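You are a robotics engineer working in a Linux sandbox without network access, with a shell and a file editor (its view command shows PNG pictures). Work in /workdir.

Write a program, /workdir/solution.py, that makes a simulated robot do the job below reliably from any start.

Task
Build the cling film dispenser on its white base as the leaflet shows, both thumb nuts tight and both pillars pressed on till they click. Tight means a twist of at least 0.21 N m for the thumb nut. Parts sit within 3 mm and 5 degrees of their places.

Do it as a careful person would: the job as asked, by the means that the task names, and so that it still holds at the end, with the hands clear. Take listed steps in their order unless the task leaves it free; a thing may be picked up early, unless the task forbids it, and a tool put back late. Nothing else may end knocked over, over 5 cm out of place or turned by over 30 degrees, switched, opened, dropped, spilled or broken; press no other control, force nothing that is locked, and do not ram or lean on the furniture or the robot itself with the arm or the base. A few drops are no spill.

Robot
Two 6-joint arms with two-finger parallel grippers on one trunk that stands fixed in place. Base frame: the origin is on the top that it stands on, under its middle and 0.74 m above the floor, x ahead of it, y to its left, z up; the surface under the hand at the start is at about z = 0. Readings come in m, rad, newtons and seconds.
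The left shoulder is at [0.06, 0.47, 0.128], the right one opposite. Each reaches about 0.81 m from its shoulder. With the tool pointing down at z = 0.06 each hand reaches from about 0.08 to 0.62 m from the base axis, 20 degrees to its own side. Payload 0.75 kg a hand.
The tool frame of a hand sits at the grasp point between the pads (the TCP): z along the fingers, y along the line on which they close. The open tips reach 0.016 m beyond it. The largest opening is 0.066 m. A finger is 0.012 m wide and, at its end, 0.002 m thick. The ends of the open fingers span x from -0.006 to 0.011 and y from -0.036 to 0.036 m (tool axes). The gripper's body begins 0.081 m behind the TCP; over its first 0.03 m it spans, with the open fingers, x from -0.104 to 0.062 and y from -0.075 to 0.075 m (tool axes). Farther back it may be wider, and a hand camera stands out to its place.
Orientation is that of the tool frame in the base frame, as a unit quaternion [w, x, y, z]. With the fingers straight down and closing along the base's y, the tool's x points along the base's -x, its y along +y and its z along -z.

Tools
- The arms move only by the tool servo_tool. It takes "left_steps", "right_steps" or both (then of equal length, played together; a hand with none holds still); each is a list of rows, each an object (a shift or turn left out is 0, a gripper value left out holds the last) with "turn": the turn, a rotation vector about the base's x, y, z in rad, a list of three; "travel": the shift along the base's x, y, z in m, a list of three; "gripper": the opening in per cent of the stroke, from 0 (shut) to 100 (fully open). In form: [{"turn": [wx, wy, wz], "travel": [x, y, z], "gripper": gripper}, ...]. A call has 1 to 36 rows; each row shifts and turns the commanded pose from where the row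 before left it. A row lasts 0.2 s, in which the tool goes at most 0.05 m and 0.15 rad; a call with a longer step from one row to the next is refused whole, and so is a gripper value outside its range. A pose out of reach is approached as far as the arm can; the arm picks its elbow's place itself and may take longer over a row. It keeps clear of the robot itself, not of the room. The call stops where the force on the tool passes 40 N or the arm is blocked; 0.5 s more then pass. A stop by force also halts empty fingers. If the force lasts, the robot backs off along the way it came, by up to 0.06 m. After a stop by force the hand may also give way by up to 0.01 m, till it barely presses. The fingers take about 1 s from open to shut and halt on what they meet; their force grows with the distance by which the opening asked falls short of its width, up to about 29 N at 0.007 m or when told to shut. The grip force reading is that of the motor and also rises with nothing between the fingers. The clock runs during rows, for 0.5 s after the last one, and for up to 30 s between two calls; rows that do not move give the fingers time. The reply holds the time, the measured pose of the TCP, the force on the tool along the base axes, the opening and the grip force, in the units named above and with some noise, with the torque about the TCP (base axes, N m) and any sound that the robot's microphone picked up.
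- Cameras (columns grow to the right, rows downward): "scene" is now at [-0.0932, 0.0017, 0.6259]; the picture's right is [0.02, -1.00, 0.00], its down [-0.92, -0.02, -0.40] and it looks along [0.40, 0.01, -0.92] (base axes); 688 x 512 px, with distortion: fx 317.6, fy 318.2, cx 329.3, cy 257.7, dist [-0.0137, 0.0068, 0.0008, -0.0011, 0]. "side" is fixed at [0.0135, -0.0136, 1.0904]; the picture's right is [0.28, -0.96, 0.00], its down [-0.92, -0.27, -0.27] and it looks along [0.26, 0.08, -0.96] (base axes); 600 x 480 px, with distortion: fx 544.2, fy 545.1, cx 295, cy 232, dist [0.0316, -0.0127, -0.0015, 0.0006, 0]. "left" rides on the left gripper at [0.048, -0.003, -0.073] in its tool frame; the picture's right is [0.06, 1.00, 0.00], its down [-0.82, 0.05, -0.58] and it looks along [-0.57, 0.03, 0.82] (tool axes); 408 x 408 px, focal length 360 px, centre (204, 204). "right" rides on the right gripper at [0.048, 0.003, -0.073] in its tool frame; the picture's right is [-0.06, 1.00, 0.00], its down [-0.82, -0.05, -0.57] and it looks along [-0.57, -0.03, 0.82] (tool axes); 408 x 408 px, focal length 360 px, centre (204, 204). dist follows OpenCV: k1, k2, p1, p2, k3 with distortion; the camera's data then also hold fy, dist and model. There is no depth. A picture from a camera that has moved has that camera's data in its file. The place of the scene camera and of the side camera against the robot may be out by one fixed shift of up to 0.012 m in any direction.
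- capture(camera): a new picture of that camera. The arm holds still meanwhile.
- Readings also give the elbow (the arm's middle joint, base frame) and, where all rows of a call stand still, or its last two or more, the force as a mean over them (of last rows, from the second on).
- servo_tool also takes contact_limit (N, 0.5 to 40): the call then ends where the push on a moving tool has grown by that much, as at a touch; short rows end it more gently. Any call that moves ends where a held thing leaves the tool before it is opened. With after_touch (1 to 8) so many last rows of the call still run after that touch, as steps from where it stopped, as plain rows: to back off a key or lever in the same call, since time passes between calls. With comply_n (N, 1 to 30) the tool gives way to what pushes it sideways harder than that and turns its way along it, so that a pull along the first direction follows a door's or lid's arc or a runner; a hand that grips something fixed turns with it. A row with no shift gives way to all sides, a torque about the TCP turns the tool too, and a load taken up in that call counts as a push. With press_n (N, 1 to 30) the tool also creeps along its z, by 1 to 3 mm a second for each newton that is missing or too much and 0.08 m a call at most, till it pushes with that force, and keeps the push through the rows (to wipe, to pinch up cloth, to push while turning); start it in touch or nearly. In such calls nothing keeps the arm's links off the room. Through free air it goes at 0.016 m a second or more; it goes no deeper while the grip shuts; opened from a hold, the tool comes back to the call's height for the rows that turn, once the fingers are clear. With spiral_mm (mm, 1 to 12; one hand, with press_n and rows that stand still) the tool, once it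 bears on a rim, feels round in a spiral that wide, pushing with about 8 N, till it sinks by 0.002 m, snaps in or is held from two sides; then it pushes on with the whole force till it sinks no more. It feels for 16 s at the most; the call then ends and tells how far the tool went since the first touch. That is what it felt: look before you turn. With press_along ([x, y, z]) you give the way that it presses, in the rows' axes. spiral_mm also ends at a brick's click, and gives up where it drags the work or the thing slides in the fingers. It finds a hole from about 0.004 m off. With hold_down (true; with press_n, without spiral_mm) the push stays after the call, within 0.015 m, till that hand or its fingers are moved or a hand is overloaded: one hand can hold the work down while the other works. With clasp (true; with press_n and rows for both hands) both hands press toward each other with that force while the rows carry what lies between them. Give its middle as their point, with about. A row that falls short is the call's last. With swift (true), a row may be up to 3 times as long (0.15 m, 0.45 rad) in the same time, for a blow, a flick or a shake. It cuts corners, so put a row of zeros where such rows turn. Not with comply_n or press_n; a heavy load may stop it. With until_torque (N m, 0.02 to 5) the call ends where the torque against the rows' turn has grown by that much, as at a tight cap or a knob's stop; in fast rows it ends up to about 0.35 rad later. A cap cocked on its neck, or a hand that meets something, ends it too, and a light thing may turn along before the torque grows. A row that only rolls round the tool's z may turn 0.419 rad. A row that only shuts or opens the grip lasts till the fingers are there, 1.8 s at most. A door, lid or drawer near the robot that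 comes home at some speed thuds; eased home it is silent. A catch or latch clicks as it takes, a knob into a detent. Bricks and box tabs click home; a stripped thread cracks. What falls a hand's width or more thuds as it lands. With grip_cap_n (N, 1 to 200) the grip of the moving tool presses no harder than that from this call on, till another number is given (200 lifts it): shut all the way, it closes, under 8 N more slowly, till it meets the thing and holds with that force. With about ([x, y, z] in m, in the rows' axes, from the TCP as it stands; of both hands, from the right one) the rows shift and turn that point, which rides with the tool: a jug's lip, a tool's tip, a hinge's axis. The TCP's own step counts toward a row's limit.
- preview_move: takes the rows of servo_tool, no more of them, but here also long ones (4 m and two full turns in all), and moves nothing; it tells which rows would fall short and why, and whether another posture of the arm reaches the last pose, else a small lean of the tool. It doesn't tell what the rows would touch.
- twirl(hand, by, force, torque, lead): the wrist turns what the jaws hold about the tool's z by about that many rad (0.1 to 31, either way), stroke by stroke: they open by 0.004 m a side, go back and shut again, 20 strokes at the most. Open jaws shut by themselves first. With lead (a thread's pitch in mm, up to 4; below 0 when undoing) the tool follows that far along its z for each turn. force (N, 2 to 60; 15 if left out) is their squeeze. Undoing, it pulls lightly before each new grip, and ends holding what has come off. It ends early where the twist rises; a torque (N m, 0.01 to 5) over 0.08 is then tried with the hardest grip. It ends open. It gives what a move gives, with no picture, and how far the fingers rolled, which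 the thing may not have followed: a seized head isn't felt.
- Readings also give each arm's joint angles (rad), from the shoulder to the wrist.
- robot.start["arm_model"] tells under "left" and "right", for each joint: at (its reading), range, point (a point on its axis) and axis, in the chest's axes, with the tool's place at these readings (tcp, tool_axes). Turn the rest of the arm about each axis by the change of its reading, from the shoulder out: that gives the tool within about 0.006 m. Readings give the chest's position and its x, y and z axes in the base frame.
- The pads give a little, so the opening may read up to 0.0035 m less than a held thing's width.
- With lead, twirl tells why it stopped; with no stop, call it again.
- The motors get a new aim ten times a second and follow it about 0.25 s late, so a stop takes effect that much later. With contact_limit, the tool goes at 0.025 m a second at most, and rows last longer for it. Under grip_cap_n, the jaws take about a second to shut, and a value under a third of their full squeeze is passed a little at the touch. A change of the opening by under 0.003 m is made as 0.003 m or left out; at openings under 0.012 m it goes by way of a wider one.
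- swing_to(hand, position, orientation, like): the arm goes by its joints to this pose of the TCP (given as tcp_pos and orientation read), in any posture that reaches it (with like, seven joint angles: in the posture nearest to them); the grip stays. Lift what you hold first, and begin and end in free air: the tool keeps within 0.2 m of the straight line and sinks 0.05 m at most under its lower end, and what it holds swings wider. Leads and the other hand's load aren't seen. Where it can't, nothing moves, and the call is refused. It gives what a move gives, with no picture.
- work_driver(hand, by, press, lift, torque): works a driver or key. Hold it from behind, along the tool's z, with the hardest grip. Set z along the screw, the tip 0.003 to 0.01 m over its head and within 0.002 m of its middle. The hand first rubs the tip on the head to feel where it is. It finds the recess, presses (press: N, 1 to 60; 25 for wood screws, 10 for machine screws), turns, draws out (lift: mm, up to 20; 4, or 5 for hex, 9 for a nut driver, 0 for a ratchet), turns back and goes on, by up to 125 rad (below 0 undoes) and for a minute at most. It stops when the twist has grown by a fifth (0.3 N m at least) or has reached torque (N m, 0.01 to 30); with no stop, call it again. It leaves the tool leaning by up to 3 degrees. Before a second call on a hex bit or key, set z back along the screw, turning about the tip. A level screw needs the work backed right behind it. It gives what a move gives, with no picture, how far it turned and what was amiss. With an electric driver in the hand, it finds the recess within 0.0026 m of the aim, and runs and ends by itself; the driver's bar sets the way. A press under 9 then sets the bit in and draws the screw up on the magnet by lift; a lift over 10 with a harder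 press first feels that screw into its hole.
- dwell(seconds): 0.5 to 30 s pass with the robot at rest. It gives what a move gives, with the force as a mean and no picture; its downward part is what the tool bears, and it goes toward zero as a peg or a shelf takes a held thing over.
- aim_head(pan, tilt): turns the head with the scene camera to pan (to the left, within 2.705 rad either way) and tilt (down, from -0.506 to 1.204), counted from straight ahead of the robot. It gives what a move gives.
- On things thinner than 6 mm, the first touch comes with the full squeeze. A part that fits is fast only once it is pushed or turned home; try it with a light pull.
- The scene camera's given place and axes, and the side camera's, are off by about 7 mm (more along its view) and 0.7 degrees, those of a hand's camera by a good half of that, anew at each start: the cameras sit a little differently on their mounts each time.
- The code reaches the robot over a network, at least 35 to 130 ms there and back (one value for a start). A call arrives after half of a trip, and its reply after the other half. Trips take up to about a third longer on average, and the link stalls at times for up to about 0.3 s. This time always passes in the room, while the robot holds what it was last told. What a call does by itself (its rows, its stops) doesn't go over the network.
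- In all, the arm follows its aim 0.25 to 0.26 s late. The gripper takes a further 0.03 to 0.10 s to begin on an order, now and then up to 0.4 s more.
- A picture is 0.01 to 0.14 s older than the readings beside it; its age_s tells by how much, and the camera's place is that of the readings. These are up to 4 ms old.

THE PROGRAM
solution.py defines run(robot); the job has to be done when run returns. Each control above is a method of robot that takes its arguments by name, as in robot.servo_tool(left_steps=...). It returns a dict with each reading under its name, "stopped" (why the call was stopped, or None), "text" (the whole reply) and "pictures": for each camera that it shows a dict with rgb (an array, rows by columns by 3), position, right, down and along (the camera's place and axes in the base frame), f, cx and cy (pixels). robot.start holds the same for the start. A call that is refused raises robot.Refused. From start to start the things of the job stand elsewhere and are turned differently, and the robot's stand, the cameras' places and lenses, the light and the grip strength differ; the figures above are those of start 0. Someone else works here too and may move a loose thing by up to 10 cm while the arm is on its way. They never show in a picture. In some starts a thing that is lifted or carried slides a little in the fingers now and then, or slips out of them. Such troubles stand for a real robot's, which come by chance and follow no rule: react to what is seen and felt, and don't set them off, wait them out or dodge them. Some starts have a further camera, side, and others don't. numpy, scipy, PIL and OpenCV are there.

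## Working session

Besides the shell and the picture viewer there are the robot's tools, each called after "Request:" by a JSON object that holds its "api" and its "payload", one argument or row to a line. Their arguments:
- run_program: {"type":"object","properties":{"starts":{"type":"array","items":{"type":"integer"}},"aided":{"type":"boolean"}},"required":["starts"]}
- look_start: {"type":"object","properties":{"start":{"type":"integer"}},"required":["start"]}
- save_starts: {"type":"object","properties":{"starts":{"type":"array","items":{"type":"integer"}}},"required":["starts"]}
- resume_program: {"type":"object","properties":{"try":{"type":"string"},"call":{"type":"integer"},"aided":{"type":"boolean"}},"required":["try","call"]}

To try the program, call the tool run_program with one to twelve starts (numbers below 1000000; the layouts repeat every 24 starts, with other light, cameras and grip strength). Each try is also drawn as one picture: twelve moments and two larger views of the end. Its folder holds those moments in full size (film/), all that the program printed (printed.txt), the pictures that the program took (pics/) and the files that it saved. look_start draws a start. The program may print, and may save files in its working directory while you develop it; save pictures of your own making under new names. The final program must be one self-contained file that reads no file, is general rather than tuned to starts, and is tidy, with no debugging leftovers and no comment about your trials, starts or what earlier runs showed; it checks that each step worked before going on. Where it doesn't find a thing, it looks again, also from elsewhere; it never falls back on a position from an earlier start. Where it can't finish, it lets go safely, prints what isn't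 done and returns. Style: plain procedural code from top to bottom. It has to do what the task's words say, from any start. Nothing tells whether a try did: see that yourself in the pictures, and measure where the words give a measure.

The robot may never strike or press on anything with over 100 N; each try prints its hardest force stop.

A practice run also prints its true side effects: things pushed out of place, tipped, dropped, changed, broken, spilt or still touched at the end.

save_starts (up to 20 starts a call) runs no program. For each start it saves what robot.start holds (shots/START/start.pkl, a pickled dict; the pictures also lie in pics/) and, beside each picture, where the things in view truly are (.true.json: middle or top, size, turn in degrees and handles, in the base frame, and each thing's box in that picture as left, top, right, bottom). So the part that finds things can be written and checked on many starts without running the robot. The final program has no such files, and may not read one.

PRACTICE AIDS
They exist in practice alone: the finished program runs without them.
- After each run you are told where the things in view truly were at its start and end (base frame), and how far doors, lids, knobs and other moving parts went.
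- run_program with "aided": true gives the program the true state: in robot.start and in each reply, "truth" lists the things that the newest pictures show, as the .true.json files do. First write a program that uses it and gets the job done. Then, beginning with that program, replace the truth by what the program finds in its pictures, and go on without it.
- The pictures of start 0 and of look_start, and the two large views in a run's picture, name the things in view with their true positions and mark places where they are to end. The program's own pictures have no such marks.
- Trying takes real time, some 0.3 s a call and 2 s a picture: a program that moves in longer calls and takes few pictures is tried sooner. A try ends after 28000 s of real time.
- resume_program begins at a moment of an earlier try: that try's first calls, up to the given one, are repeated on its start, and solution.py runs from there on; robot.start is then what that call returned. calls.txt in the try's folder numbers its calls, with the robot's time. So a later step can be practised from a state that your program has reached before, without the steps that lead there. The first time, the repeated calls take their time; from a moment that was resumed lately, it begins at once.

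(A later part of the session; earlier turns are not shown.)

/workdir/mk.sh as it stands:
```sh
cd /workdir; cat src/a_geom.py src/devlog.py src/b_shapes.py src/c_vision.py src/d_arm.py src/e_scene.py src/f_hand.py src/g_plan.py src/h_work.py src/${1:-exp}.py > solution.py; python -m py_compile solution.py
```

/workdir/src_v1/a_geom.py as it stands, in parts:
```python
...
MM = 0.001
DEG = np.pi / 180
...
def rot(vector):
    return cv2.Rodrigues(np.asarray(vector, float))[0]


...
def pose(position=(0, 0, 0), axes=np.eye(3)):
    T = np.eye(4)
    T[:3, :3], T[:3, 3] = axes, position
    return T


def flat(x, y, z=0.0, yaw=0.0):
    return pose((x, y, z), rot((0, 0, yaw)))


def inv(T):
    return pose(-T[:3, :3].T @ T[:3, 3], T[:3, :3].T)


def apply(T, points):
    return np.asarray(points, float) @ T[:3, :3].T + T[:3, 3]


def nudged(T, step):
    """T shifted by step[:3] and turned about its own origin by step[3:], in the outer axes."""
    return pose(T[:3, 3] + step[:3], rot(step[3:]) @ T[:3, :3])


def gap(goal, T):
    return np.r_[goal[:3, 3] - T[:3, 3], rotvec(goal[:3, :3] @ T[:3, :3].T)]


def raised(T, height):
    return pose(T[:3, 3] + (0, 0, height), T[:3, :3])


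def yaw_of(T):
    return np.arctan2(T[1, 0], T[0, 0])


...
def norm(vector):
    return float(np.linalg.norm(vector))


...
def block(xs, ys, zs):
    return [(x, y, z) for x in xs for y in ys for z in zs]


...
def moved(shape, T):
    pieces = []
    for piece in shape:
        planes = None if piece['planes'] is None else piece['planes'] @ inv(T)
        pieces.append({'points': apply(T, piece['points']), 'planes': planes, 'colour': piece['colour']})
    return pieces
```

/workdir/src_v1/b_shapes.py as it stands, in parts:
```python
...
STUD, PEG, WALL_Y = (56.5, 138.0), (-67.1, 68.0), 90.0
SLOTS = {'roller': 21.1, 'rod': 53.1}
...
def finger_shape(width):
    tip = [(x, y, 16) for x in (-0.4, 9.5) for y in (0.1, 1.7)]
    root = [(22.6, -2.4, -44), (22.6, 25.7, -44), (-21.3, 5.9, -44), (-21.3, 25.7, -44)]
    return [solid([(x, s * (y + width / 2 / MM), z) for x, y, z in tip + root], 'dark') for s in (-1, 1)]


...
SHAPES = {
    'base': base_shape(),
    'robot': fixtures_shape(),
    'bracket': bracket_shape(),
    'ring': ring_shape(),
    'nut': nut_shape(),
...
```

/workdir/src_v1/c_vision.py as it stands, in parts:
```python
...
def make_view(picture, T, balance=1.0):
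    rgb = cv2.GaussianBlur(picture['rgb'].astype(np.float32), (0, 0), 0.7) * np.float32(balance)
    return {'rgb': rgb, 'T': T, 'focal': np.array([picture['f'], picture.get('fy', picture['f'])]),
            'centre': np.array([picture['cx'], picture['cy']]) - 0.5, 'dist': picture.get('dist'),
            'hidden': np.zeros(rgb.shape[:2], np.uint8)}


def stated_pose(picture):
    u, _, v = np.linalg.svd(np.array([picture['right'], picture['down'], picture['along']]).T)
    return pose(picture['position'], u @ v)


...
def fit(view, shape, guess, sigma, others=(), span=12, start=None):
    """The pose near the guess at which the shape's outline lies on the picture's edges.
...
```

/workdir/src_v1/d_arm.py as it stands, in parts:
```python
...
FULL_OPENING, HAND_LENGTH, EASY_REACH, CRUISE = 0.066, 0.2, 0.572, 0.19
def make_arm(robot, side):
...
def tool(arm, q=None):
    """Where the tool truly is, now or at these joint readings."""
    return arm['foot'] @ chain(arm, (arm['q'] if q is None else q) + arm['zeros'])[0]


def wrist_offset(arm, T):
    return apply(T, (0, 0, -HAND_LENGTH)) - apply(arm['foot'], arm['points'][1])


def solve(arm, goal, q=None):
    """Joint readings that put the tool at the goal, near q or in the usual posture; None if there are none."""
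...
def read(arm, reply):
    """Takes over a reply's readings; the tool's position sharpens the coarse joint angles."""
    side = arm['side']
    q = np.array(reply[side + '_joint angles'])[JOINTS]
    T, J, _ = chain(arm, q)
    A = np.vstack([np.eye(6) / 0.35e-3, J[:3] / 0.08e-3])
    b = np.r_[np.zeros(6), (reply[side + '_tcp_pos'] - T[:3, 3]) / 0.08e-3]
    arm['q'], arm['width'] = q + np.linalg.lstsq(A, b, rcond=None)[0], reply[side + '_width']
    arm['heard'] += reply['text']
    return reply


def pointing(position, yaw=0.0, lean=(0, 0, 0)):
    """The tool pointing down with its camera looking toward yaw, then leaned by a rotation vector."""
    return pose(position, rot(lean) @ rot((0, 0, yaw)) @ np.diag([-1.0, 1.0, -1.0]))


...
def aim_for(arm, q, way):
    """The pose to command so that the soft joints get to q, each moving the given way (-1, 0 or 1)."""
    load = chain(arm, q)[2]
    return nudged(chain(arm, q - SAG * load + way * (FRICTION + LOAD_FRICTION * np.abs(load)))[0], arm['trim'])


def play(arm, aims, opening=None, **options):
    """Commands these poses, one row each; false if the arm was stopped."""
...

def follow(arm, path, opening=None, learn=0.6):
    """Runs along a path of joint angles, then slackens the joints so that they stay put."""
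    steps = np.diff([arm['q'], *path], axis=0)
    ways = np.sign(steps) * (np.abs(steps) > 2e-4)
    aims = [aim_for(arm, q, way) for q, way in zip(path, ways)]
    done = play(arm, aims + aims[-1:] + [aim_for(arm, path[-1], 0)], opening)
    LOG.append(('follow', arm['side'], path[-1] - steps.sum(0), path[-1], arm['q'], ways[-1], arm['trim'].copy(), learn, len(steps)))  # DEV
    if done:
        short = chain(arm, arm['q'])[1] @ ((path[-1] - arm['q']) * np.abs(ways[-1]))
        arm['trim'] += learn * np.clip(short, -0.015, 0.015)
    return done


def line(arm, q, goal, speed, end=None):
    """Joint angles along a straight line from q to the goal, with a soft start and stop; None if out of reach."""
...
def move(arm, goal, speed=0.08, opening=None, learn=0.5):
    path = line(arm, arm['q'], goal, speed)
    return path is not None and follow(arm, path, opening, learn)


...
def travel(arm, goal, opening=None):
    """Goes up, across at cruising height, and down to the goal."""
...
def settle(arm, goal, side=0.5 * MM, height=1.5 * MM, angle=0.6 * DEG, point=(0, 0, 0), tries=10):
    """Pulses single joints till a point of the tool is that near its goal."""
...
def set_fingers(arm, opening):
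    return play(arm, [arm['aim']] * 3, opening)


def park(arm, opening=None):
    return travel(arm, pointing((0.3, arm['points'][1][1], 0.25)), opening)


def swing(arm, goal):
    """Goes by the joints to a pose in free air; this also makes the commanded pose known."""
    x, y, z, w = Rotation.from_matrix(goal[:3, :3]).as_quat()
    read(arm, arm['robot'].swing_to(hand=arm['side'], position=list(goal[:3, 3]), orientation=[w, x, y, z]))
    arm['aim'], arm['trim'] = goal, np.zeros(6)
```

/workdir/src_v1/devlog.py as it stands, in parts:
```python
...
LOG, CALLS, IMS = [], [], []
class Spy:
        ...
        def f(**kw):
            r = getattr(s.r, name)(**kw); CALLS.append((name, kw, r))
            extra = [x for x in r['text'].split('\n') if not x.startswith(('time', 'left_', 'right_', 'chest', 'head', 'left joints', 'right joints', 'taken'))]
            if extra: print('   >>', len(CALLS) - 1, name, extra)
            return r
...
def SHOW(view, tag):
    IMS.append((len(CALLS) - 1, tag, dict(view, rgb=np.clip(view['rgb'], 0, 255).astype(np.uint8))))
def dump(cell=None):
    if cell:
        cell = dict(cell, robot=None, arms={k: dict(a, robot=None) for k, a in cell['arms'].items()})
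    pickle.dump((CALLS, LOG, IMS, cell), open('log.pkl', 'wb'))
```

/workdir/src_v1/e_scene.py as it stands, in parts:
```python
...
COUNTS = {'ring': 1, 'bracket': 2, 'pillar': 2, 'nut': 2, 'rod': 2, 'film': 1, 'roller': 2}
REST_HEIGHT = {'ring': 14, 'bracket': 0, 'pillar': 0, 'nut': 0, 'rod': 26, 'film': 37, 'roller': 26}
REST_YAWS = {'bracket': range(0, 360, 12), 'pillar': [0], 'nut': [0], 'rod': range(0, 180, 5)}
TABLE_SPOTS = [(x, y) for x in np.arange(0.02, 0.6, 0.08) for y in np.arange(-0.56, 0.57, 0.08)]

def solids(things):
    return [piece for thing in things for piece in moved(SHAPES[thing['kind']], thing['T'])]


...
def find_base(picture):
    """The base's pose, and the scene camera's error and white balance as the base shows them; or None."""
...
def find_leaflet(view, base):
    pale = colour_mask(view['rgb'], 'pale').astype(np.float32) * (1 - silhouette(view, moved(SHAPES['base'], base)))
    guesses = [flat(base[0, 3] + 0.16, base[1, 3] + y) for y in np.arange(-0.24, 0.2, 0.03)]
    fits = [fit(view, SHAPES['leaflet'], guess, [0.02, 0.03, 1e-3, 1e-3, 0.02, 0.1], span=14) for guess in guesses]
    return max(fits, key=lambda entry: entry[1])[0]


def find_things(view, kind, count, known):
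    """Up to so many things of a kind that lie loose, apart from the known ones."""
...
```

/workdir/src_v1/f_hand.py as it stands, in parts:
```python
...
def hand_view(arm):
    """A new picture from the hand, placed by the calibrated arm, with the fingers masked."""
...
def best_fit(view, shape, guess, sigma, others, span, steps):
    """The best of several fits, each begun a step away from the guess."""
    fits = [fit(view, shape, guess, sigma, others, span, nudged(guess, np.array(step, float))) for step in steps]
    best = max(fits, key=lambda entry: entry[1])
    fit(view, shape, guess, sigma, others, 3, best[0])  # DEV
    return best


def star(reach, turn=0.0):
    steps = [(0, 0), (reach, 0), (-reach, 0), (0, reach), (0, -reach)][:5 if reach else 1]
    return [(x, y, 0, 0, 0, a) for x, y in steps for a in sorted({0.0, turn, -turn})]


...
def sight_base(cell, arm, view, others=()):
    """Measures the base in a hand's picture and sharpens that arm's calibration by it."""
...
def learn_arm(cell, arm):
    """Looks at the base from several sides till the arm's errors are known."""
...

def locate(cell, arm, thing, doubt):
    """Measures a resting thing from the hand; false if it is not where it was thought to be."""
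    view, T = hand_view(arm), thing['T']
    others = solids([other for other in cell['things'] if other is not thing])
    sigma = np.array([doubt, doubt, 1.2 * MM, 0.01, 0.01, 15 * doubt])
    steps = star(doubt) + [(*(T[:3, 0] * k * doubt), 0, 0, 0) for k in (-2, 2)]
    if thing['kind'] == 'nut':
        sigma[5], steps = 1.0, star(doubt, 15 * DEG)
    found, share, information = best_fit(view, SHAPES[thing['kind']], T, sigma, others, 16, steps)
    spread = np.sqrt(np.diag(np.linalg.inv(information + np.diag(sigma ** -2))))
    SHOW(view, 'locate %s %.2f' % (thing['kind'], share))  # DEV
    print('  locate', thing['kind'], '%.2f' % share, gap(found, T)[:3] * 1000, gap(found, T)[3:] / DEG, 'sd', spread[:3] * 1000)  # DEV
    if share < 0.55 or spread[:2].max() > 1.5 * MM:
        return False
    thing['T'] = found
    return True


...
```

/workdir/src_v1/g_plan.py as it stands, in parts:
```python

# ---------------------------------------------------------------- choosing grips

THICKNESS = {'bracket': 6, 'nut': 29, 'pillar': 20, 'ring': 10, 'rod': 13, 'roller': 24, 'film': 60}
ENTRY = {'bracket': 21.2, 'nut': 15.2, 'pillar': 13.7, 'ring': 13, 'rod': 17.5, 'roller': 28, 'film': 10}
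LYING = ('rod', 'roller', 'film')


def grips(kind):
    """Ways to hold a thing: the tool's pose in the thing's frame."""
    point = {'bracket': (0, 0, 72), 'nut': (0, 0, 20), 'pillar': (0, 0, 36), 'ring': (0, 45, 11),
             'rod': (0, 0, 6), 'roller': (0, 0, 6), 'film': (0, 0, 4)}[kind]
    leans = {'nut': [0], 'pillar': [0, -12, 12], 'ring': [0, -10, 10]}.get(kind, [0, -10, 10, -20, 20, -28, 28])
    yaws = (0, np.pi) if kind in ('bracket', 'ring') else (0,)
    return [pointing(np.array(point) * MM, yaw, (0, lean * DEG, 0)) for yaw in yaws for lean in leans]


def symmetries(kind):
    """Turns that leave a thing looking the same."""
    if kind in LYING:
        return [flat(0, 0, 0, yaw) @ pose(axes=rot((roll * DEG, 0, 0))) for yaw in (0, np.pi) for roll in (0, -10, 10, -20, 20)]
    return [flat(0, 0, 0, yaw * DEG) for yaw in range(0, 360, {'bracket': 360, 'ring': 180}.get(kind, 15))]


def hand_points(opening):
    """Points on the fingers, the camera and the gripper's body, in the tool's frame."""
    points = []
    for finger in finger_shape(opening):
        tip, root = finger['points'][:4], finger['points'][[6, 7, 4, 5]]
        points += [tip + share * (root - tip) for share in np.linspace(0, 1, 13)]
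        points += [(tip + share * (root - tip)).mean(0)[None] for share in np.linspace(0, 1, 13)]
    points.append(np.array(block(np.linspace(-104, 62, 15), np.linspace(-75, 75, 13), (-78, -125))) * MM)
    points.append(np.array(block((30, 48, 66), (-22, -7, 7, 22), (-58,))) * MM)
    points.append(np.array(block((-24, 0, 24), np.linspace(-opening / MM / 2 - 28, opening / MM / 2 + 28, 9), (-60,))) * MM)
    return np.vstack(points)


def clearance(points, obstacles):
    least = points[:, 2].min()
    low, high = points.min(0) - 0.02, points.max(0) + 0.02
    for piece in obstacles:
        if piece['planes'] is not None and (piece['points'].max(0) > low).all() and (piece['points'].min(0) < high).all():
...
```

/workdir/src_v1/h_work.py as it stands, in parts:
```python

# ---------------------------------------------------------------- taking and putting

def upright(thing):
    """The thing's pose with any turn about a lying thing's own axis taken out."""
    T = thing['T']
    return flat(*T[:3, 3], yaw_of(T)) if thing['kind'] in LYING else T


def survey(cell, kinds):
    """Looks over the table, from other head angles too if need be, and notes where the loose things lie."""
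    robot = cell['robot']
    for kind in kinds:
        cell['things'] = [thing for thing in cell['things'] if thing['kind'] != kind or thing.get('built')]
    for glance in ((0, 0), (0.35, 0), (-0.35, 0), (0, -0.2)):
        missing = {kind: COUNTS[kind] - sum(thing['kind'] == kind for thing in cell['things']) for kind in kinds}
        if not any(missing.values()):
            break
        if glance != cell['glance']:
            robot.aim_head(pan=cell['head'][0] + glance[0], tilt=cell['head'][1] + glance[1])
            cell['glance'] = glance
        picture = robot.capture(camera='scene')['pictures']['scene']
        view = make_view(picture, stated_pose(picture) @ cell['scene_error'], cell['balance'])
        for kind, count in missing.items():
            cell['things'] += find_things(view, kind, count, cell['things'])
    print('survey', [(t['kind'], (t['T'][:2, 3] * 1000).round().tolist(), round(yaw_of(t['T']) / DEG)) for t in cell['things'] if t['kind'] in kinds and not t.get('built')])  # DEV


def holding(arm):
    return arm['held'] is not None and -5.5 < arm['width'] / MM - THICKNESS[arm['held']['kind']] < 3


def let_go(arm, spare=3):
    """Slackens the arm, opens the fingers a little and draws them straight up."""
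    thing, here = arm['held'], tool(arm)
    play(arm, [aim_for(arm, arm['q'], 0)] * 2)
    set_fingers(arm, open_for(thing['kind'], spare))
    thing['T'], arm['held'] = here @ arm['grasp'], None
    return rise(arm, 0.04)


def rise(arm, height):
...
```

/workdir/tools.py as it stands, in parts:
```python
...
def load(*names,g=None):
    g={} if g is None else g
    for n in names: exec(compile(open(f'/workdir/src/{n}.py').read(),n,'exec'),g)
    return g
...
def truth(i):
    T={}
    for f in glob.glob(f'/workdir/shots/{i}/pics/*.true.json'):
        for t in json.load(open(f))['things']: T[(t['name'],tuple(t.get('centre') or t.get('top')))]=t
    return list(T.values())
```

```bash
cd /workdir && python - <<'E'
s=open('src/f_hand.py').read()
i=s.index('def locate(')
s=s[:i]+'''def measure(view, kind, guess, sigma, others, steps):
    """The best fit of a thing, its share and its covariance; a nut's ribs are tried in several places."""
    shapes = [moved(SHAPES[kind], flat(0, 0, 0, turn * DEG)) for turn in range(0, 45 if kind == 'nut' else 1, 9)]
    fits = [best_fit(view, shape, guess, sigma, others, 16, steps) for shape in shapes]
    T, share, information = max(fits, key=lambda entry: entry[1])
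    fit(view, shapes[int(np.argmax([f[1] for f in fits]))], guess, sigma, others, 3, T)  # DEV
    return T, share, np.linalg.inv(information + np.linalg.inv(sigma))


def around(cell, thing):
    return solids(other for other in cell['things'] if other is not thing)


def locate(cell, arm, thing, doubt):
    """Measures a resting thing from the hand; false if it is not where it was thought to be."""
    view, T = hand_view(arm), thing['T']
    sigma = np.diag([doubt, doubt, 1.2 * MM, 0.01, 0.01, 0.05 if thing['kind'] == 'nut' else 15 * doubt]) ** 2
    steps = star(doubt) + [(*(T[:3, 0] * k * doubt), 0, 0, 0) for k in (-2, 2)]
    found, share, spread = measure(view, thing['kind'], T, sigma, around(cell, thing), steps)
    SHOW(view, 'locate %s %.2f' % (thing['kind'], share))  # DEV
    print('  locate', thing['kind'], '%.2f' % share, gap(found, T)[:3] * 1000, gap(found, T)[3:] / DEG, 'sd', np.diag(spread)[:3] ** .5 * 1000)  # DEV
    if share < 0.55 or np.diag(spread)[:2].max() > (1.5 * MM) ** 2:
        return False
    thing['T'] = found
    return True


def measure_held(arm, view, others=()):
    """Measures how the thing lies in the fingers; false if it can't be made out."""
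    thing, here = arm['held'], tool(arm)
    guess = here @ arm['grasp']
    lever = np.kron(np.eye(2), here[:3, :3])
    lever[:3, 3:] = np.cross(here[:3, :3].T, guess[:3, 3] - here[:3, 3]).T
    sigma = lever @ np.diag(np.array([2.5 * MM, 0.6 * MM, 2.5 * MM, 0.7 * DEG, 3 * DEG, 1.0 * DEG]) ** 2) @ lever.T
    slides = ((0, 0, 0), (4, 0, 0), (-4, 0, 0), (0, 5, 0), (0, 0, 6), (0, 0, -6))
    steps = [lever @ (x * MM, 0, z * MM, 0, turn * DEG, 0) for x, z, turn in slides]
    T, share, spread = measure(view, thing['kind'], guess, sigma, others, steps)
    SHOW(view, 'held %s %.2f' % (thing['kind'], share))  # DEV
    g = gap(inv(here) @ T, arm['grasp'])  # DEV
    print('  held', thing['kind'], '%.2f' % share, g[:3] * 1000, g[3:] / DEG, 'sd', np.diag(spread) ** .5 * 1000, 'w %.1f' % (arm['width'] * 1000))  # DEV
    if share < 0.45:
        return False
    arm['grasp'], thing['T'] = inv(here) @ T, T
    return True


def in_place(T, seat):
    miss = gap(T, seat)
    return norm(miss[:2]) < 2.6 * MM and abs(miss[2]) < 3.5 * MM and norm(miss[3:]) < 2.5 * DEG


def seated(cell, arm, thing, seat):
    """Looks at a thing that has been let go, from two heights if need be; true if it sits in its seat."""
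    sigma = np.diag([2 * MM, 2 * MM, 3 * MM, 2 * DEG, 2 * DEG, 2 * DEG]) ** 2
    steps = star(3 * MM) + [(0, 0, 7 * MM, *(seat[:3, 1] * tilt * DEG)) for tilt in (-5, 0, 5)] + [(0, 0, 13 * MM, 0, 0, 0)]
    thing['seen'] = False
    for distance in (0.0, 0.05):
        if distance:
            move(arm, nudged(tool(arm), np.r_[-distance * tool(arm)[:3, 2] + (0, 0, 0.01), np.zeros(3)]))
        view = hand_view(arm)
        T, share, spread = measure(view, thing['kind'], seat, sigma, around(cell, thing), steps)
        SHOW(view, 'seated %s %.2f' % (thing['kind'], share))  # DEV
        print('  seated', thing['kind'], '%.2f' % share, gap(T, seat)[:3] * 1000, gap(T, seat)[3:] / DEG, 'sd', np.diag(spread) ** .5 * 1000)  # DEV
        if share > 0.5:
            thing['T'], thing['seen'] = T, True
            if in_place(T, seat):
                return True
    return False
'''
open('src/f_hand.py','w').write(s)

open('src/g_plan.py','w').write('''

# ---------------------------------------------------------------- choosing grips

LYING = ('rod', 'roller', 'film')
# In mm: the thickness between the pads, and the way down from the first touch of the seat.
THICKNESS = {'bracket': 6, 'nut': 29, 'pillar': 20, 'ring': 26, 'rod': 13, 'roller': 24, 'film': 60}
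ENTRY = {'bracket': 21.2, 'nut': 15.2, 'pillar': 13.7, 'ring': 13, 'rod': 17.5, 'roller': 28, 'film': 10}
# Where the pads meet each thing (mm), and the leans of the hand (degrees) that leave it in the camera's view.
PAD_POINTS = {'bracket': [(0, 0, 66)], 'nut': [(0, 0, 15)], 'pillar': [(0, 0, 30)], 'ring': [(-64, 0, 5)],
              'rod': [(0, 0, 0), (-25, 0, 0)], 'roller': [(0, 0, 0)], 'film': [(0, 0, -2)]}
LEANS = {'bracket': (0, -10, 10, -20, 20, -28, 28), 'nut': (0, -12, 12, -24, 24), 'pillar': (0, -12, 12, -24, 24),
         'ring': (-10, -20), 'rod': (0, -10, -20, -28), 'roller': (0, -10, -20, -28), 'film': (0, -10, -20, -28)}
PADS = pose((0, 0, 6 * MM))


def grips(kind):
    """Ways to hold a thing: the tool's pose in the thing's frame, and a cost for holding it off its middle."""
    return [(pointing(np.array(point) * MM, yaw, (0, lean * DEG, 0)) @ inv(PADS), 3.0 * number)
            for number, point in enumerate(PAD_POINTS[kind])
            for yaw in ((0, np.pi) if kind == 'bracket' else (0,)) for lean in LEANS[kind]]


def symmetries(kind):
    """Turns that leave a thing looking the same."""
    if kind in LYING:
        return [flat(0, 0, 0, yaw) @ pose(axes=rot((roll * DEG, 0, 0))) for yaw in (0, np.pi) for roll in (0, -10, 10, -20, 20)]
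    return [flat(0, 0, 0, yaw * DEG) for yaw in range(0, 360, {'bracket': 360, 'ring': 180}.get(kind, 15))]


def upright(thing):
    """The thing's pose with any turn about a lying thing's own axis taken out."""
    T = thing['T']
    if thing['kind'] in LYING:
        return flat(*T[:3, 3], yaw_of(T)) @ pose(axes=rot((0, -np.arcsin(T[2, 0]), 0)))
    return T


def hand_points(opening):
    """Points on the fingers, the camera and the gripper's body, in the tool's frame."""
    points = []
    for finger in finger_shape(opening):
        tip, root = finger['points'][:4], finger['points'][[6, 7, 4, 5]]
        points += [tip + share * (root - tip) for share in np.linspace(0, 1, 13)]
        points += [(tip + share * (root - tip)).mean(0)[None] for share in np.linspace(0, 1, 13)]
    points.append(np.array(block(np.linspace(-104, 62, 15), np.linspace(-75, 75, 13), (-78, -125))) * MM)
    points.append(np.array(block((30, 48, 66), (-22, -7, 7, 22), (-58,))) * MM)
    points.append(np.array(block((-24, 0, 24), np.linspace(-opening / MM / 2 - 28, opening / MM / 2 + 28, 9), (-60,))) * MM)
    return np.vstack(points)


def clearance(points, obstacles):
    least = 3 * points[:, 2].min()
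    low, high = points.min(0) - 0.02, points.max(0) + 0.02
    for piece in obstacles:
        if piece['planes'] is not None and (piece['points'].max(0) > low).all() and (piece['points'].min(0) < high).all():
            least = min(least, (points @ piece['planes'][:, :3].T + piece['planes'][:, 3]).max(1).min())
    return least


def awkwardness(arm, T, points, obstacles):
    """How bad a pose is for the tool that comes down on it; infinite if it won't do."""
    stretch = norm(wrist_offset(arm, raised(T, 0.035)))
    q = solve(arm, T) if stretch < 0.592 else None
    if q is None or abs(q[5]) > 2.75:
        return np.inf
    room = min(clearance(apply(raised(T, height), points), obstacles) for height in (0, 0.02, 0.06))
    if room < 0.5 * MM:
        return np.inf
    tilt = np.arccos(min(1.0, -T[2, 2]))
    return ((tilt / 0.3) ** 2 + (max(0.0, stretch - 0.55) / 0.02) ** 2 + 0.15 * q[5] ** 2
            + 6 * max(0.0, 1 - room / 0.012) ** 2)


def open_for(kind, spare):
    return min(FULL_OPENING, (THICKNESS[kind] + 2 * spare) * MM)


def best_turn(arm, kind, T, grip, spare, obstacles):
    """The best of a thing's equal poses for this grip, and its cost."""
    points = hand_points(open_for(kind, spare))
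    options = [(awkwardness(arm, T @ turn @ grip, points, obstacles), T @ turn) for turn in symmetries(kind)]
    return min(options, key=lambda entry: entry[0])


def plan_carry(cell, arm, thing, goal):
    """The easiest way for this arm to take a thing to the goal."""
    kind, obstacles = thing['kind'], around(cell, thing)
    plan = {'cost': np.inf}
    for grip, cost in grips(kind):
        putting, end = best_turn(arm, kind, goal, grip, 2.5, obstacles)
        if cost + putting < plan['cost']:
            taking, start = best_turn(arm, kind, upright(thing), grip, 6, obstacles)
            if cost + putting + taking < plan['cost']:
                plan = {'cost': cost + putting + taking, 'arm': arm, 'thing': thing, 'grip': grip, 'start': start, 'end': end}
    return plan


def relay_spot(cell, kind):
    """A free place on the base that both arms reach."""
    middle = -cell['base'][1, 3]
    if kind == 'bracket':
        return cell['base'] @ flat(0.02, np.clip(middle, -0.09, 0.035))
    return cell['base'] @ flat(-0.1, np.clip(middle, -0.035, 0.035) if abs(middle) < 0.07 else np.sign(middle) * 0.105)


def choose(cell, kind, seat):
    """The next carry: into the seat, or to the relay spot if no one arm does that well; None if there is none."""
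    loose = [thing for thing in cell['things'] if thing['kind'] == kind and not thing.get('built')]
    begun = [thing for thing in loose if thing.get('seen')]

    def best(goal):
        plans = [plan_carry(cell, arm, thing, goal) for arm in cell['arms'].values() for thing in begun or loose]
        return min(plans, key=lambda plan: plan['cost'], default={'cost': np.inf})

    plan = best(seat)
    if plan['cost'] > (np.inf if begun else 9) or plan['cost'] == np.inf:
        relay = best(relay_spot(cell, kind)) if kind in ('bracket', 'nut', 'pillar') else plan
        if relay['cost'] + 5 < plan['cost']:
            plan = dict(relay, relay=True)
    return plan if plan['cost'] < np.inf else None
''')

open('src/h_work.py','w').write('''

# ---------------------------------------------------------------- taking and putting

def survey(cell, wanted):
    """Notes where the loose things lie; looks from other head angles too till the wanted kinds are all found."""
    robot = cell['robot']
    cell['things'] = [thing for thing in cell['things'] if thing['kind'] not in COUNTS or thing.get('seen')]
    for glance in ((0, 0), (0.35, 0), (-0.35, 0), (0, -0.2)):
        if glance != cell['glance']:
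            robot.aim_head(pan=cell['head'][0] + glance[0], tilt=cell['head'][1] + glance[1])
            cell['glance'] = glance
        picture = robot.capture(camera='scene')['pictures']['scene']
        view = make_view(picture, stated_pose(picture) @ cell['scene_error'], cell['balance'])
        for kind in COUNTS:
            cell['things'] += find_things(view, kind, missing(cell, kind), cell['things'])
        if not any(missing(cell, kind) for kind in wanted):
            break
    print('survey', ' '.join('%s(%d,%d,%d)' % (t['kind'][:3], *(t['T'][:2, 3] * 1000), yaw_of(t['T']) / DEG) for t in cell['things'] if t['kind'] in COUNTS and not t.get('seen')))  # DEV


def missing(cell, kind):
    return COUNTS[kind] - sum(thing['kind'] == kind for thing in cell['things'])


def holding(arm):
    return arm['held'] is not None and -5.5 < arm['width'] / MM - THICKNESS[arm['held']['kind']] < 3


def rise(arm, height):
    """Goes straight up that far, or as far as the arm reaches."""
    for share in (1, 0.8, 0.6, 0.4):
        goal = raised(tool(arm), share * height)
        if norm(wrist_offset(arm, goal)) < 0.598:
            return move(arm, goal, 0.05)
    return False


def let_go(arm, spare=2.5):
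    """Slackens the arm and opens the fingers a little."""
    thing, here = arm['held'], tool(arm)
    play(arm, [aim_for(arm, arm['q'], 0)] * 2)
    set_fingers(arm, open_for(thing['kind'], spare))
    thing['T'], arm['held'] = here @ arm['grasp'], None


def withdraw(arm):
    rise(arm, 0.06)
    set_fingers(arm, FULL_OPENING)


def take(cell, arm, thing, grip):
    """Finds the thing under the hand, grips it and lifts it; false if it isn't held then."""
    kind = thing['kind']
    for doubt in (8 * MM, 3 * MM, 3 * MM):
        before = thing['T']
        above = raised(before @ grip, 0.05)
        above[:2, 3] -= wrist_offset(arm, above)[:2] * max(0.0, 1 - 0.59 / norm(wrist_offset(arm, above))) * 1.2
        if not travel(arm, above, FULL_OPENING) or not locate(cell, arm, thing, doubt):
            return False
        if norm(gap(thing['T'] @ grip, before @ grip)[:3]) < 4 * MM:
            break
    goal = thing['T'] @ grip
    top = max(piece['points'][:, 2].max() for piece in solids([thing]))
    move(arm, raised(goal, min(0.035, top + 0.021 - goal[2, 3])), opening=open_for(kind, 6))
    settle(arm, raised(goal, tool(arm)[2, 3] - goal[2, 3]), (0.7 if kind == 'film' else 1.2) * MM, 5 * MM, 1.2 * DEG, tries=4)
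    if not move(arm, goal, 0.035, learn=0.3) or not settle(arm, goal, 0.8 * MM, 1.5 * MM, 1.0 * DEG):
        return False
    set_fingers(arm, (THICKNESS[kind] - 4.5) * MM if kind == 'film' else 0)
    slip = gap(inv(tool(arm)) @ goal @ PADS, PADS) * (1, 0, 1, 0, 1, 0)
    arm['held'], arm['grasp'] = thing, nudged(PADS, slip) @ inv(grip @ PADS)
    print('  gripped', kind, 'w %.1f' % (arm['width'] * 1000), gap(tool(arm), goal)[:3] * 1000, gap(tool(arm), goal)[3:] / DEG)  # DEV
    if not holding(arm):
        let_go(arm, 6)
        return False
    return rise(arm, 0.045) and holding(arm)


def lower(arm, goal, entry):
    """Feeds the held thing down in short stages; gives how far above its seat it came to rest."""
    height = entry + 4 * MM
    while height > -3 * MM:
        height = max(height - 9 * MM, -3 * MM)
        moved_on = move(arm, raised(goal, height), 0.016, learn=0)
        above = tool(arm)[2, 3] - goal[2, 3]
        print('   lower %.1f' % (height * 1000), gap(tool(arm), goal)[:3] * 1000, gap(tool(arm), goal)[3:] / DEG)  # DEV
        if not moved_on or above > height + 4.5 * MM:
            break
    return above


def put(cell, arm, seat, entry, slack):
    """Lines the held thing up over its seat and lowers it; true once it has come down to within the slack."""
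    thing = arm['held']
    for attempt in range(6):
        for _ in range(3):
            before = seat @ inv(arm['grasp'])
            if not travel(arm, raised(before, entry + 10 * MM)) or not holding(arm):
                return False
            view = hand_view(arm)
            measure_held(arm, view)
            sight_base(cell, arm, view, solids(other for other in cell['things'] if other['kind'] != 'base'))
            if norm(gap(seat @ inv(arm['grasp']), before) / (1, 1, 2, 10, 10, 10)) < 3 * MM:
                break
        offset = 1.1 * MM * (attempt > 1) * np.array([np.cos(attempt * np.pi / 2), np.sin(attempt * np.pi / 2), 0])
        goal = pose(offset) @ seat @ inv(arm['grasp'])
        settle(arm, raised(goal, entry + 4 * MM), height=2 * MM, point=arm['grasp'][:3, 3])
        if lower(arm, goal, entry) < slack and holding(arm):
            measure_held(arm, hand_view(arm), around(cell, thing))
            miss = gap(tool(arm) @ arm['grasp'], seat)
            print('  at bottom', miss[:3] * 1000, miss[3:] / DEG)  # DEV
            if miss[2] < slack + 2 * MM and norm(miss[3:5]) < 3.5 * DEG:
                return True
        move(arm, raised(goal, entry + 10 * MM), 0.03)
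    return False


# ---------------------------------------------------------------- fastening

NUT_GRIP, NUT_OPENING, STROKE, FULL_TWIST, LEAST_TWIST = 27.5 * MM, 35 * MM, 0.55, 0.42, 0.3


def clicked(arm):
    return any(word in arm['heard'] for word in ('snap', 'click'))


def press(arm):
    """Pushes the held pillar straight down, harder step by step, till it clicks."""
    start = tool(arm)
    for _ in range(12):
        if clicked(arm):
            break
        aim = nudged(arm['aim'], np.r_[0.7 * gap(start, tool(arm))[:2], -3 * MM, 0, 0, 0])
        pushed = play(arm, [aim] * 2)
        print('   press', gap(tool(arm), start)[:3] * 1000, arm['reply'][arm['side'] + '_wrist_force'])  # DEV
        if not pushed:
            break
    return clicked(arm)


def roll_wrist(arm, q, start, end, **options):
    """Turns the last joint alone, from one angle to another."""
    way = np.eye(6)[5] * np.sign(end - start)
    angles = np.linspace(start, end, int(abs(end - start) / 0.13) + 2)[1:]
    return play(arm, [aim_for(arm, np.r_[q[:5], angle], way) for angle in angles], **options)


def load_nut(arm, q, last):
    """Turns on in small steps, as far as the stroke goes; true once the wrist has felt the full twist."""
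    angle, twists, step = arm['q'][5], [], 0.03 * arm['hand']
    while (last - angle) / step > -4:
        roll_wrist(arm, q, angle, angle + step)
        angle += step
        twists.append(arm['reply'][arm['side'] + '_moment'][2])
        print('   load %.3f' % (angle - arm['q'][5]), arm['reply'][arm['side'] + '_moment'], arm['width'])  # DEV
        if twists[-1] > FULL_TWIST or sum(twist > LEAST_TWIST for twist in twists) > 3:
            return True
    return False


def tighten(cell, seat):
    """Screws the nut on this stud down stroke by stroke, with the arm of that side; true once it is tight."""
    sign = np.sign((inv(cell['base']) @ seat)[1, 3])
    arm = cell['arms']['left' if sign > 0 else 'right']
    middle = pointing(seat[:3, 3] + (0, 0, NUT_GRIP), yaw_of(cell['base']) - sign * np.pi / 2)
    if norm(gap(middle, tool(arm))[:2]) > 3 * MM or tool(arm)[2, 2] > -0.995:
        travel(arm, raised(middle, 0.03), NUT_OPENING + 6 * MM)
        settle(arm, raised(middle, 0.03), 1.0 * MM, 5 * MM, 1.0 * DEG)
    q = solve(arm, middle)
    if q is None or not move(arm, middle, 0.035, learn=0.3):
        return False
    first, last = q[5] - STROKE * arm['hand'], q[5] + STROKE * arm['hand']
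    for stroke in range(50):
        path = [np.r_[arm['q'][:5], angle] for angle in np.linspace(arm['q'][5], first, 9)]
        follow(arm, path, NUT_OPENING, wait=True)
        settle(arm, tool(arm, np.r_[q[:5], arm['q'][5]]), 0.8 * MM, 2 * MM, 1.0 * DEG, tries=4)
        set_fingers(arm, 0)
        if abs(arm['width'] / MM + 1 - THICKNESS['nut']) > 4:
            break
        here = arm['q']
        free = roll_wrist(arm, here, here[5], last, until_torque=0.12)
        print('   stroke', stroke, free, gap(tool(arm), middle)[:3] * 1000, '%.3f' % (last - arm['q'][5]), arm['reply'][arm['side'] + '_moment'], arm['width'])  # DEV
        if (not free or arm['reply'][arm['side'] + '_moment'][2] > 0.15) and load_nut(arm, here, last):
            play(arm, [aim_for(arm, arm['q'], 0)] * 2)
            set_fingers(arm, NUT_OPENING)
            move(arm, middle, learn=0)
            return True
    set_fingers(arm, NUT_OPENING)
    return False
''')

open('src/i_main.py','w').write('''

# ---------------------------------------------------------------- the job

def job_steps():
    """The leaflet's steps in their order: name, kind of part, and its seat on the base."""
    def seat(x, y, z=0.0, yaw=0):
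        return flat(x * MM, y * MM, z * MM, yaw * DEG)

    sides, ends = (('left', 1), ('right', -1)), (('far', 1), ('near', -1))
    steps = [(name + ' side bracket', 'bracket', seat(STUD[0], s * (WALL_Y + 3), 0, 90 - 90 * s)) for name, s in sides]
    steps += [(name + ' thumb nut', 'nut', seat(STUD[0], s * STUD[1], 6)) for name, s in sides]
    steps += [(name + ' pillar', 'pillar', seat(PEG[0], s * PEG[1])) for name, s in sides]
    steps += [('cup ring', 'ring', seat(PEG[0], 0, 45, 90))]
    for kind in ('roller', 'rod'):
        steps += [(name + ' ' + kind, kind, seat(STUD[0] + s * SLOTS[kind], 0, 67, 90)) for name, s in ends]
    return steps + [('film roll', 'film', seat(STUD[0], 0, 103.3, 90))]


def set_up(cell):
    """Moves the hands out of the view, finds the base and the things, and calibrates both arms."""
    robot = cell['robot']
    for arm in cell['arms'].values():
        swing(arm, pointing((0.3, arm['points'][1][1], 0.25)))
    for glance in GLANCES:
        picture = scene_picture(cell, glance)
        found = find_base(picture)
        if found:
            break
    else:
        return False
    cell['base'], cell['scene_error'], cell['balance'] = found
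    leaflet = find_leaflet(scene_view(cell, picture), cell['base'])
    cell['things'] = [{'kind': 'robot', 'T': np.eye(4)}, {'kind': 'base', 'T': cell['base']}, {'kind': 'leaflet', 'T': leaflet}]
    survey(cell, COUNTS)
    return all(learn_arm(cell, arm) for arm in cell['arms'].values())


def set_down(cell, arm, place):
    """Frees a hand: what it still holds goes back to that place."""
    thing = arm['held']
    if holding(arm):
        put(cell, arm, place, ENTRY[thing['kind']] * MM, 30 * MM)
    let_go(arm)
    thing['seen'] = False


def carry(cell, plan):
    """Takes the thing and lowers it at the plan's end, still held; false if that failed."""
    arm, thing = plan['arm'], plan['thing']
    kind, thing['T'], thing['seen'] = thing['kind'], plan['start'], False
    print('carry', arm['side'], kind, 'cost %.1f' % plan['cost'], 'relay' * ('relay' in plan), 'lean', (plan['grip'][0, 2] / DEG).round(), 'q', solve(arm, thing['T'] @ plan['grip']), solve(arm, plan['end'] @ plan['grip']), len(CALLS))  # DEV
    entry, slack = (0, 2) if 'relay' in plan else (ENTRY[kind], {'nut': 11, 'pillar': 5}.get(kind, 2))
    taken = take(cell, arm, thing, plan['grip'])
    place, arm['heard'] = thing['T'], ''
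    if taken and put(cell, arm, plan['end'], entry * MM, slack * MM):
        return True
    print('CARRY FAILED', 'taken' * taken, 'holding' * holding(arm), len(CALLS))  # DEV
    if arm['held']:
        set_down(cell, arm, place)
    return False


def build(cell, kind, seat):
    """Gets one part into its seat, fastens it and checks it; tries again where that fails."""
    for _ in range(8):
        survey(cell, [kind])
        plan = choose(cell, kind, seat)
        if plan is None:
            print('NO PLAN')  # DEV
            continue
        arm, thing = plan['arm'], plan['thing']
        lowered = carry(cell, plan)
        fast = lowered and 'relay' not in plan and (kind != 'pillar' or press(arm))
        if lowered:
            let_go(arm)
            thing['seen'] = True
        if fast and kind == 'nut':
            turner = cell['arms']['left' if (inv(cell['base']) @ seat)[1, 3] > 0 else 'right']
            if turner is not arm:
                withdraw(arm)
                park(arm)
            arm, fast = turner, tighten(cell, seat)
        withdraw(arm)
        thing['built'] = fast and seated(cell, arm, thing, plan['end'])
        park(arm)
        if thing['built']:
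            thing['T'] = seat
            return True
        print('NOT BUILT', 'relay' * ('relay' in plan), len(CALLS))  # DEV
        if fast and kind in ('nut', 'pillar'):
            break
    return False


def run(robot):
    robot = Spy(robot)  # DEV
    np.set_printoptions(linewidth=200, suppress=True, precision=2)  # DEV
    cell = {'robot': robot, 'arms': {side: make_arm(robot, side) for side in ('left', 'right')},
            'head': robot.start['head pan, tilt'], 'glance': GLANCES[0]}
    steps = job_steps()
    try:
        ready = set_up(cell)
        while ready and steps and build(cell, steps[0][1], cell['base'] @ steps[0][2]):
            print('Done:', steps.pop(0)[0])
    except robot.Refused as refusal:
        print('A move was refused:', refusal)
    except Exception: print(traceback.format_exc())  # DEV
    print('Not done: ' + ', '.join(step[0] for step in steps) if steps else 'The dispenser is built.')
    dump(cell)  # DEV
''')
s=open('src/h_work.py').read()
a=s.index('def survey('); b=s.index('def holding(')
blk=s[a:b]; s=s[:a]+s[b:]
open('src/h_work.py','w').write(s)
e=open('src/e_scene.py').read()
e=e.replace("TABLE_SPOTS = ","GLANCES = ((0, 0), (0.35, 0), (-0.35, 0), (0, -0.2))\nTABLE_SPOTS = ")
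e+='''

def scene_picture(cell, glance):
    if glance != cell['glance']:
        cell['robot'].aim_head(pan=cell['head'][0] + glance[0], tilt=cell['head'][1] + glance[1])
        cell['glance'] = glance
    return cell['robot'].capture(camera='scene')['pictures']['scene']


def scene_view(cell, picture):
    return make_view(picture, stated_pose(picture) @ cell['scene_error'], cell['balance'])


def missing(cell, kind):
    return COUNTS[kind] - sum(thing['kind'] == kind for thing in cell['things'])


def survey(cell, wanted):
    """Notes where the loose things lie; looks from other head angles too till the wanted kinds are all found."""
    cell['things'] = [thing for thing in cell['things'] if thing['kind'] not in COUNTS or thing.get('seen')]
    for glance in GLANCES:
        view = scene_view(cell, scene_picture(cell, glance))
        for kind in COUNTS:
            cell['things'] += find_things(view, kind, missing(cell, kind), cell['things'])
        if not any(missing(cell, kind) for kind in wanted):
            break
    print('survey', ' '.join('%s(%d,%d,%d)' % (t['kind'][:3], *(t['T'][:2, 3] * 1000), yaw_of(t['T']) / DEG) for t in cell['things'] if t['kind'] in COUNTS and not t.get('seen')))  # DEV
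'''
open('src/e_scene.py','w').write(e)
d=open('src/d_arm.py').read()
d=d.replace("""    arm['heard'] += reply['text']
""","""    arm['reply'] = reply
    arm['heard'] += ' '.join(line for line in reply['text'].splitlines() if line.startswith('heard'))
""")
d=d.replace("def follow(arm, path, opening=None, learn=0.6):","def follow(arm, path, opening=None, learn=0.6, wait=False):")
d=d.replace("done = play(arm, aims + aims[-1:]","done = play(arm, aims[:wait] * 2 + aims + aims[-1:]")
open('src/d_arm.py','w').write(d)
E
sed -i 's/${1:-exp}/${1:-i_main}/' mk.sh; bash mk.sh
cat > an14.py <<'E'
from tools import *
import time
V=load('a_geom','b_shapes','c_vision','d_arm','e_scene','f_hand','g_plan','h_work','i_main',g={'LOG':[]}); globals().update(V)
np.set_printoptions(linewidth=220,suppress=True,precision=2)
NM={'side bracket':'bracket','cup ring':'ring','thumb nut':'nut','guide rod':'rod','narrow film roll':'film'}
class R: pass
def make_cell(i):
    st=pickle.load(open(f'shots/{i}/start.pkl','rb')); p=st['pictures']['scene']
    B,E,W=find_base(p); v=make_view(p,stated_pose(p)@E,W)
    r=R(); r.start=st
    things=[{'kind':'robot','T':np.eye(4)},{'kind':'base','T':B},{'kind':'leaflet','T':find_leaflet(v,B)}]
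    for t in truth(i):
        k=NM.get(t['name'],t['name'])
        if k not in COUNTS: continue
        c=t['centre']; yaw=t['yaw']*DEG
        if k=='bracket': continue
        things.append({'kind':k,'T':flat(c[0],c[1],REST_HEIGHT[k]*MM,yaw)})
    things+=find_things(v,'bracket',2,things)
    return {'base':B,'things':things,'arms':{s:make_arm(r,s) for s in('left','right')}}
if __name__=='__main__':
  for i in map(int,sys.argv[1:]):
    cell=make_cell(i); B=cell['base']; o='%d (%d,%d,%d) '%(i,*(B[:2,3]*1000),yaw_of(B)/DEG); t0=time.time()
    for name,kind,seat in job_steps():
        o+=kind[:3]+' '
        for k in range(3):
            p=choose(cell,kind,B@seat)
            if p is None: o+='NONE|'; break
            o+='%s%.0f/%d'%(p['arm']['side'][0],p['cost'],round(np.arcsin(p['grip'][0,2]*np.sign(-p['grip'][0,0]))/DEG))+('o' if kind=='rod' and p['grip'][0,3]<-.02 else '')
            p['thing']['T']=p['end']; p['thing']['seen']=True
            if 'relay' in p: o+='>'
            else: p['thing']['built']=True; o+='|'; break
    print(o,'%.0fs'%(time.time()-t0),flush=True)
E
(python an14.py $(seq 0 11) > /tmp/p1.txt 2>&1 &) ; python an14.py $(seq 12 23) > /tmp/p2.txt 2>&1; sleep 8; cat /tmp/p1.txt /tmp/p2.txt
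```

```text
0 (316,89,0) bra r1/10>l1/10|bra r2/10|nut l5/12|nut r6/-12|pil l3/12|pil r0/0|rin r3/10|rol l0/0|rol l1/0|rod l3/0|rod l2/0|fil l0/0| 6s
1 (298,-45,0) bra r7/20|bra r0/0|nut r2/0>l4/0|nut r2/0|pil r0/0|pil r0/0|rin r3/10|rol l3/10|rol l2/10|rod l11/20o|rod l3/10|fil l5/20| 9s
2 (315,43,0) bra r1/10>l1/10|bra r0/0|nut l5/12|nut r2/0|pil r4/24|pil r0/0|rin r3/10|rol l1/0|rol l1/0|rod l5/10|rod l2/0|fil l1/10| 6s
3 (304,47,0) bra r1/10>l1/10|bra r0/0|nut l2/0|nut r2/0|pil l4/12|pil r0/0|rin r3/10|rol l1/0|rol l1/0|rod l4/10|rod l2/0|fil l1/0| 6s
4 (314,41,0) bra r1/10>l1/10|bra NONE|nut l2/0|nut r0/0|pil r4/24|pil r0/0|rin r3/10|rol l1/0|rol l1/0|rod l5/10|rod l3/0|fil l1/10| 5s
5 (301,60,0) bra r1/10>l1/10|bra NONE|nut r2/0>l4/0|nut r0/0|pil r4/24|pil r0/0|rin r3/10|rol l0/0|rol l1/0|rod l4/0|rod l2/0|fil l0/0| 7s
6 (315,-50,0) bra r8/28|bra r0/0|nut l9/-24|nut r2/0|pil r0/0|pil r0/0|rin r3/10|rol l4/20|rol l2/10|rod l14/28|rod l4/10|fil l6/20| 6s
7 (306,46,0) bra r1/10>l1/10|bra r0/0|nut r2/0>l4/0|nut r2/0|pil l1/12|pil r0/0|rin r2/10|rol l1/0|rol l1/0|rod l4/10|rod l2/0|fil l1/0| 8s
8 (308,48,0) bra r1/10>l1/10|bra r1/10|nut l7/-24|nut r2/0|pil r4/24|pil r0/0|rin r3/10|rol l1/0|rol l1/0|rod l5/10|rod l2/0|fil l1/0| 6s
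9 (310,48,0) bra r1/10>l1/10|bra r4/-20|nut l5/12|nut r2/0|pil l0/0|pil r0/0|rin r3/10|rol l0/0|rol l1/0|rod l4/10|rod l2/0|fil l1/0| 5s
10 (315,96,0) bra r2/10>l1/10|bra r3/10|nut l4/12|nut r2/0|pil l0/0|pil r0/0|rin r3/10|rol l0/0|rol l1/0|rod l3/0|rod l2/0|fil l0/0| 5s
11 (305,56,0) bra r1/-10>l1/10|bra r1/0|nut l2/0|nut r2/0|pil r4/24|pil r0/0|rin r3/10|rol l0/0|rol l1/0|rod l4/10|rod l2/0|fil l0/0| 5s
12 (310,-6,0) bra r1/10>l1/10|bra r0/0|nut r2/0>l4/0|nut r2/0|pil r1/12|pil r0/0|rin r3/10|rol l1/10|rol l1/10|rod l8/20|rod l2/0|fil l3/10| 9s
13 (322,56,0) bra r1/10>l1/10|bra r1/10|nut r2/0>l4/0|nut r2/0|pil l2/12|pil r0/0|rin r3/10|rol l1/0|rol l1/0|rod l5/10|rod l2/0|fil l1/0| 8s
14 (308,39,0) bra r1/10>l1/10|bra r0/0|nut l7/-24|nut r2/0|pil r4/12|pil r0/0|rin r2/10|rol l1/0|rol l1/0|rod l5/10|rod l2/0|fil l1/10| 6s
15 (319,52,0) bra r1/10>l1/10|bra r1/0|nut r2/0>l4/0|nut r2/0|pil l4/24|pil r0/0|rin r3/10|rol l1/0|rol l1/0|rod l5/10|rod l2/0|fil l1/0| 7s
16 (309,-56,0) bra r6/20|bra r0/0|nut r2/0>l4/0|nut r2/0|pil r0/0|pil r0/0|rin r3/10|rol l4/20|rol l3/10|rod l14/28|rod l4/10|fil l6/20| 8s
17 (305,-47,0) bra r8/28|bra r0/0|nut r2/0>l4/0|nut r2/0|pil r0/0|pil r0/0|rin r3/10|rol l3/10|rol l2/10|rod l12/28|rod l3/10|fil l5/20| 8s
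18 (312,-61,0) bra r6/20|bra r0/0|nut l6/12|nut r2/0|pil r0/0|pil r0/0|rin r3/10|rol l4/20|rol l3/10|rod l15/28|rod l4/10|fil l6/20| 6s
19 (310,45,0) bra r1/10>l1/10|bra r0/0|nut r2/0>l4/0|nut r2/0|pil r4/24|pil r0/0|rin r3/10|rol l1/0|rol l1/0|rod l5/10|rod l2/0|fil l1/0| 8s
20 (307,104,0) bra r2/10>l1/0|bra r4/20|nut l6/12|nut r2/0|pil l4/24|pil r0/0|rin r3/10|rol l0/0|rol l1/0|rod l3/0|rod l2/0|fil l1/0| 5s
21 (319,49,0) bra r1/10>l1/10|bra r1/0|nut l2/0|nut r2/0|pil l0/0|pil r0/0|rin r3/10|rol l1/0|rol l1/0|rod l5/10|rod l2/0|fil l1/10| 5s
22 (306,90,0) bra r1/10>l1/10|bra r2/10|nut l4/-12|nut r2/0|pil l0/0|pil r0/0|rin r3/10|rol l0/0|rol l1/0|rod l3/0|rod l2/0|fil l0/0| 5s
23 (315,47,0) bra r1/10>l1/10|bra r1/10|nut r2/0>l4/0|nut r2/0|pil r4/24|pil r0/0|rin r3/10|rol l1/0|rol l1/0|rod l5/10|rod l2/0|fil l1/0| 7s
```

```bash
cd /workdir && python - <<'E'
p='src/g_plan.py'; s=open(p).read()
s=s.replace("""    stretch = norm(wrist_offset(arm, raised(T, 0.035)))
    q = solve(arm, T) if stretch < 0.592 else None
""","""    wrist = wrist_offset(arm, raised(T, 0.035))
    stretch, links = norm(wrist), arm['points'][1][:2] + np.linspace(0, 1, 20)[:, None] * wrist[:2]
    q = solve(arm, T) if stretch < 0.592 and np.linalg.norm(links, axis=1).min() > POLE_DISTANCE else None
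""")
s=s.replace("PADS = pose((0, 0, 6 * MM))","PADS, POLE_DISTANCE = pose((0, 0, 6 * MM)), 0.11")
open(p,'w').write(s)
E
bash mk.sh; python an14.py 0 2 6 8 9 10 20 22
```

```text
0 (316,89,0) bra r1/10>l1/10|bra r2/10|nut l7/-24|nut r6/-12|pil l3/12|pil r0/0|rin r3/10|rol l0/0|rol l1/0|rod l3/0|rod l2/0|fil l0/0| 5s
2 (315,43,0) bra r1/10>l1/10|bra r0/0|nut l6/-24|nut r2/0|pil r4/24|pil r0/0|rin r3/10|rol l1/0|rol l1/0|rod l5/10|rod l2/0|fil l1/10| 5s
6 (315,-50,0) bra r8/28|bra r0/0|nut l9/-24|nut r2/0|pil r0/0|pil r0/0|rin r3/10|rol l4/20|rol l2/10|rod l14/28|rod l4/10|fil l6/20| 6s
8 (308,48,0) bra r1/10>l1/10|bra r1/10|nut l7/-24|nut r2/0|pil r4/24|pil r0/0|rin r3/10|rol l1/0|rol l1/0|rod l5/10|rod l2/0|fil l1/0| 5s
9 (310,48,0) bra r1/10>l1/10|bra r4/-20|nut l6/-12|nut r2/0|pil l0/0|pil r0/0|rin r3/10|rol l0/0|rol l1/0|rod l4/10|rod l2/0|fil l1/0| 5s
10 (315,96,0) bra r2/10>l1/10|bra r3/10|nut l5/12|nut r2/0|pil l0/0|pil r0/0|rin r3/10|rol l0/0|rol l1/0|rod l3/0|rod l2/0|fil l0/0| 5s
20 (307,104,0) bra r2/10>l1/0|bra r4/20|nut l6/12|nut r2/0|pil l4/24|pil r0/0|rin r3/10|rol l0/0|rol l1/0|rod l3/0|rod l2/0|fil l1/0| 5s
22 (306,90,0) bra r1/10>l1/10|bra r2/10|nut l4/-12|nut r2/0|pil l0/0|pil r0/0|rin r3/10|rol l0/0|rol l1/0|rod l3/0|rod l2/0|fil l0/0| 5s
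```

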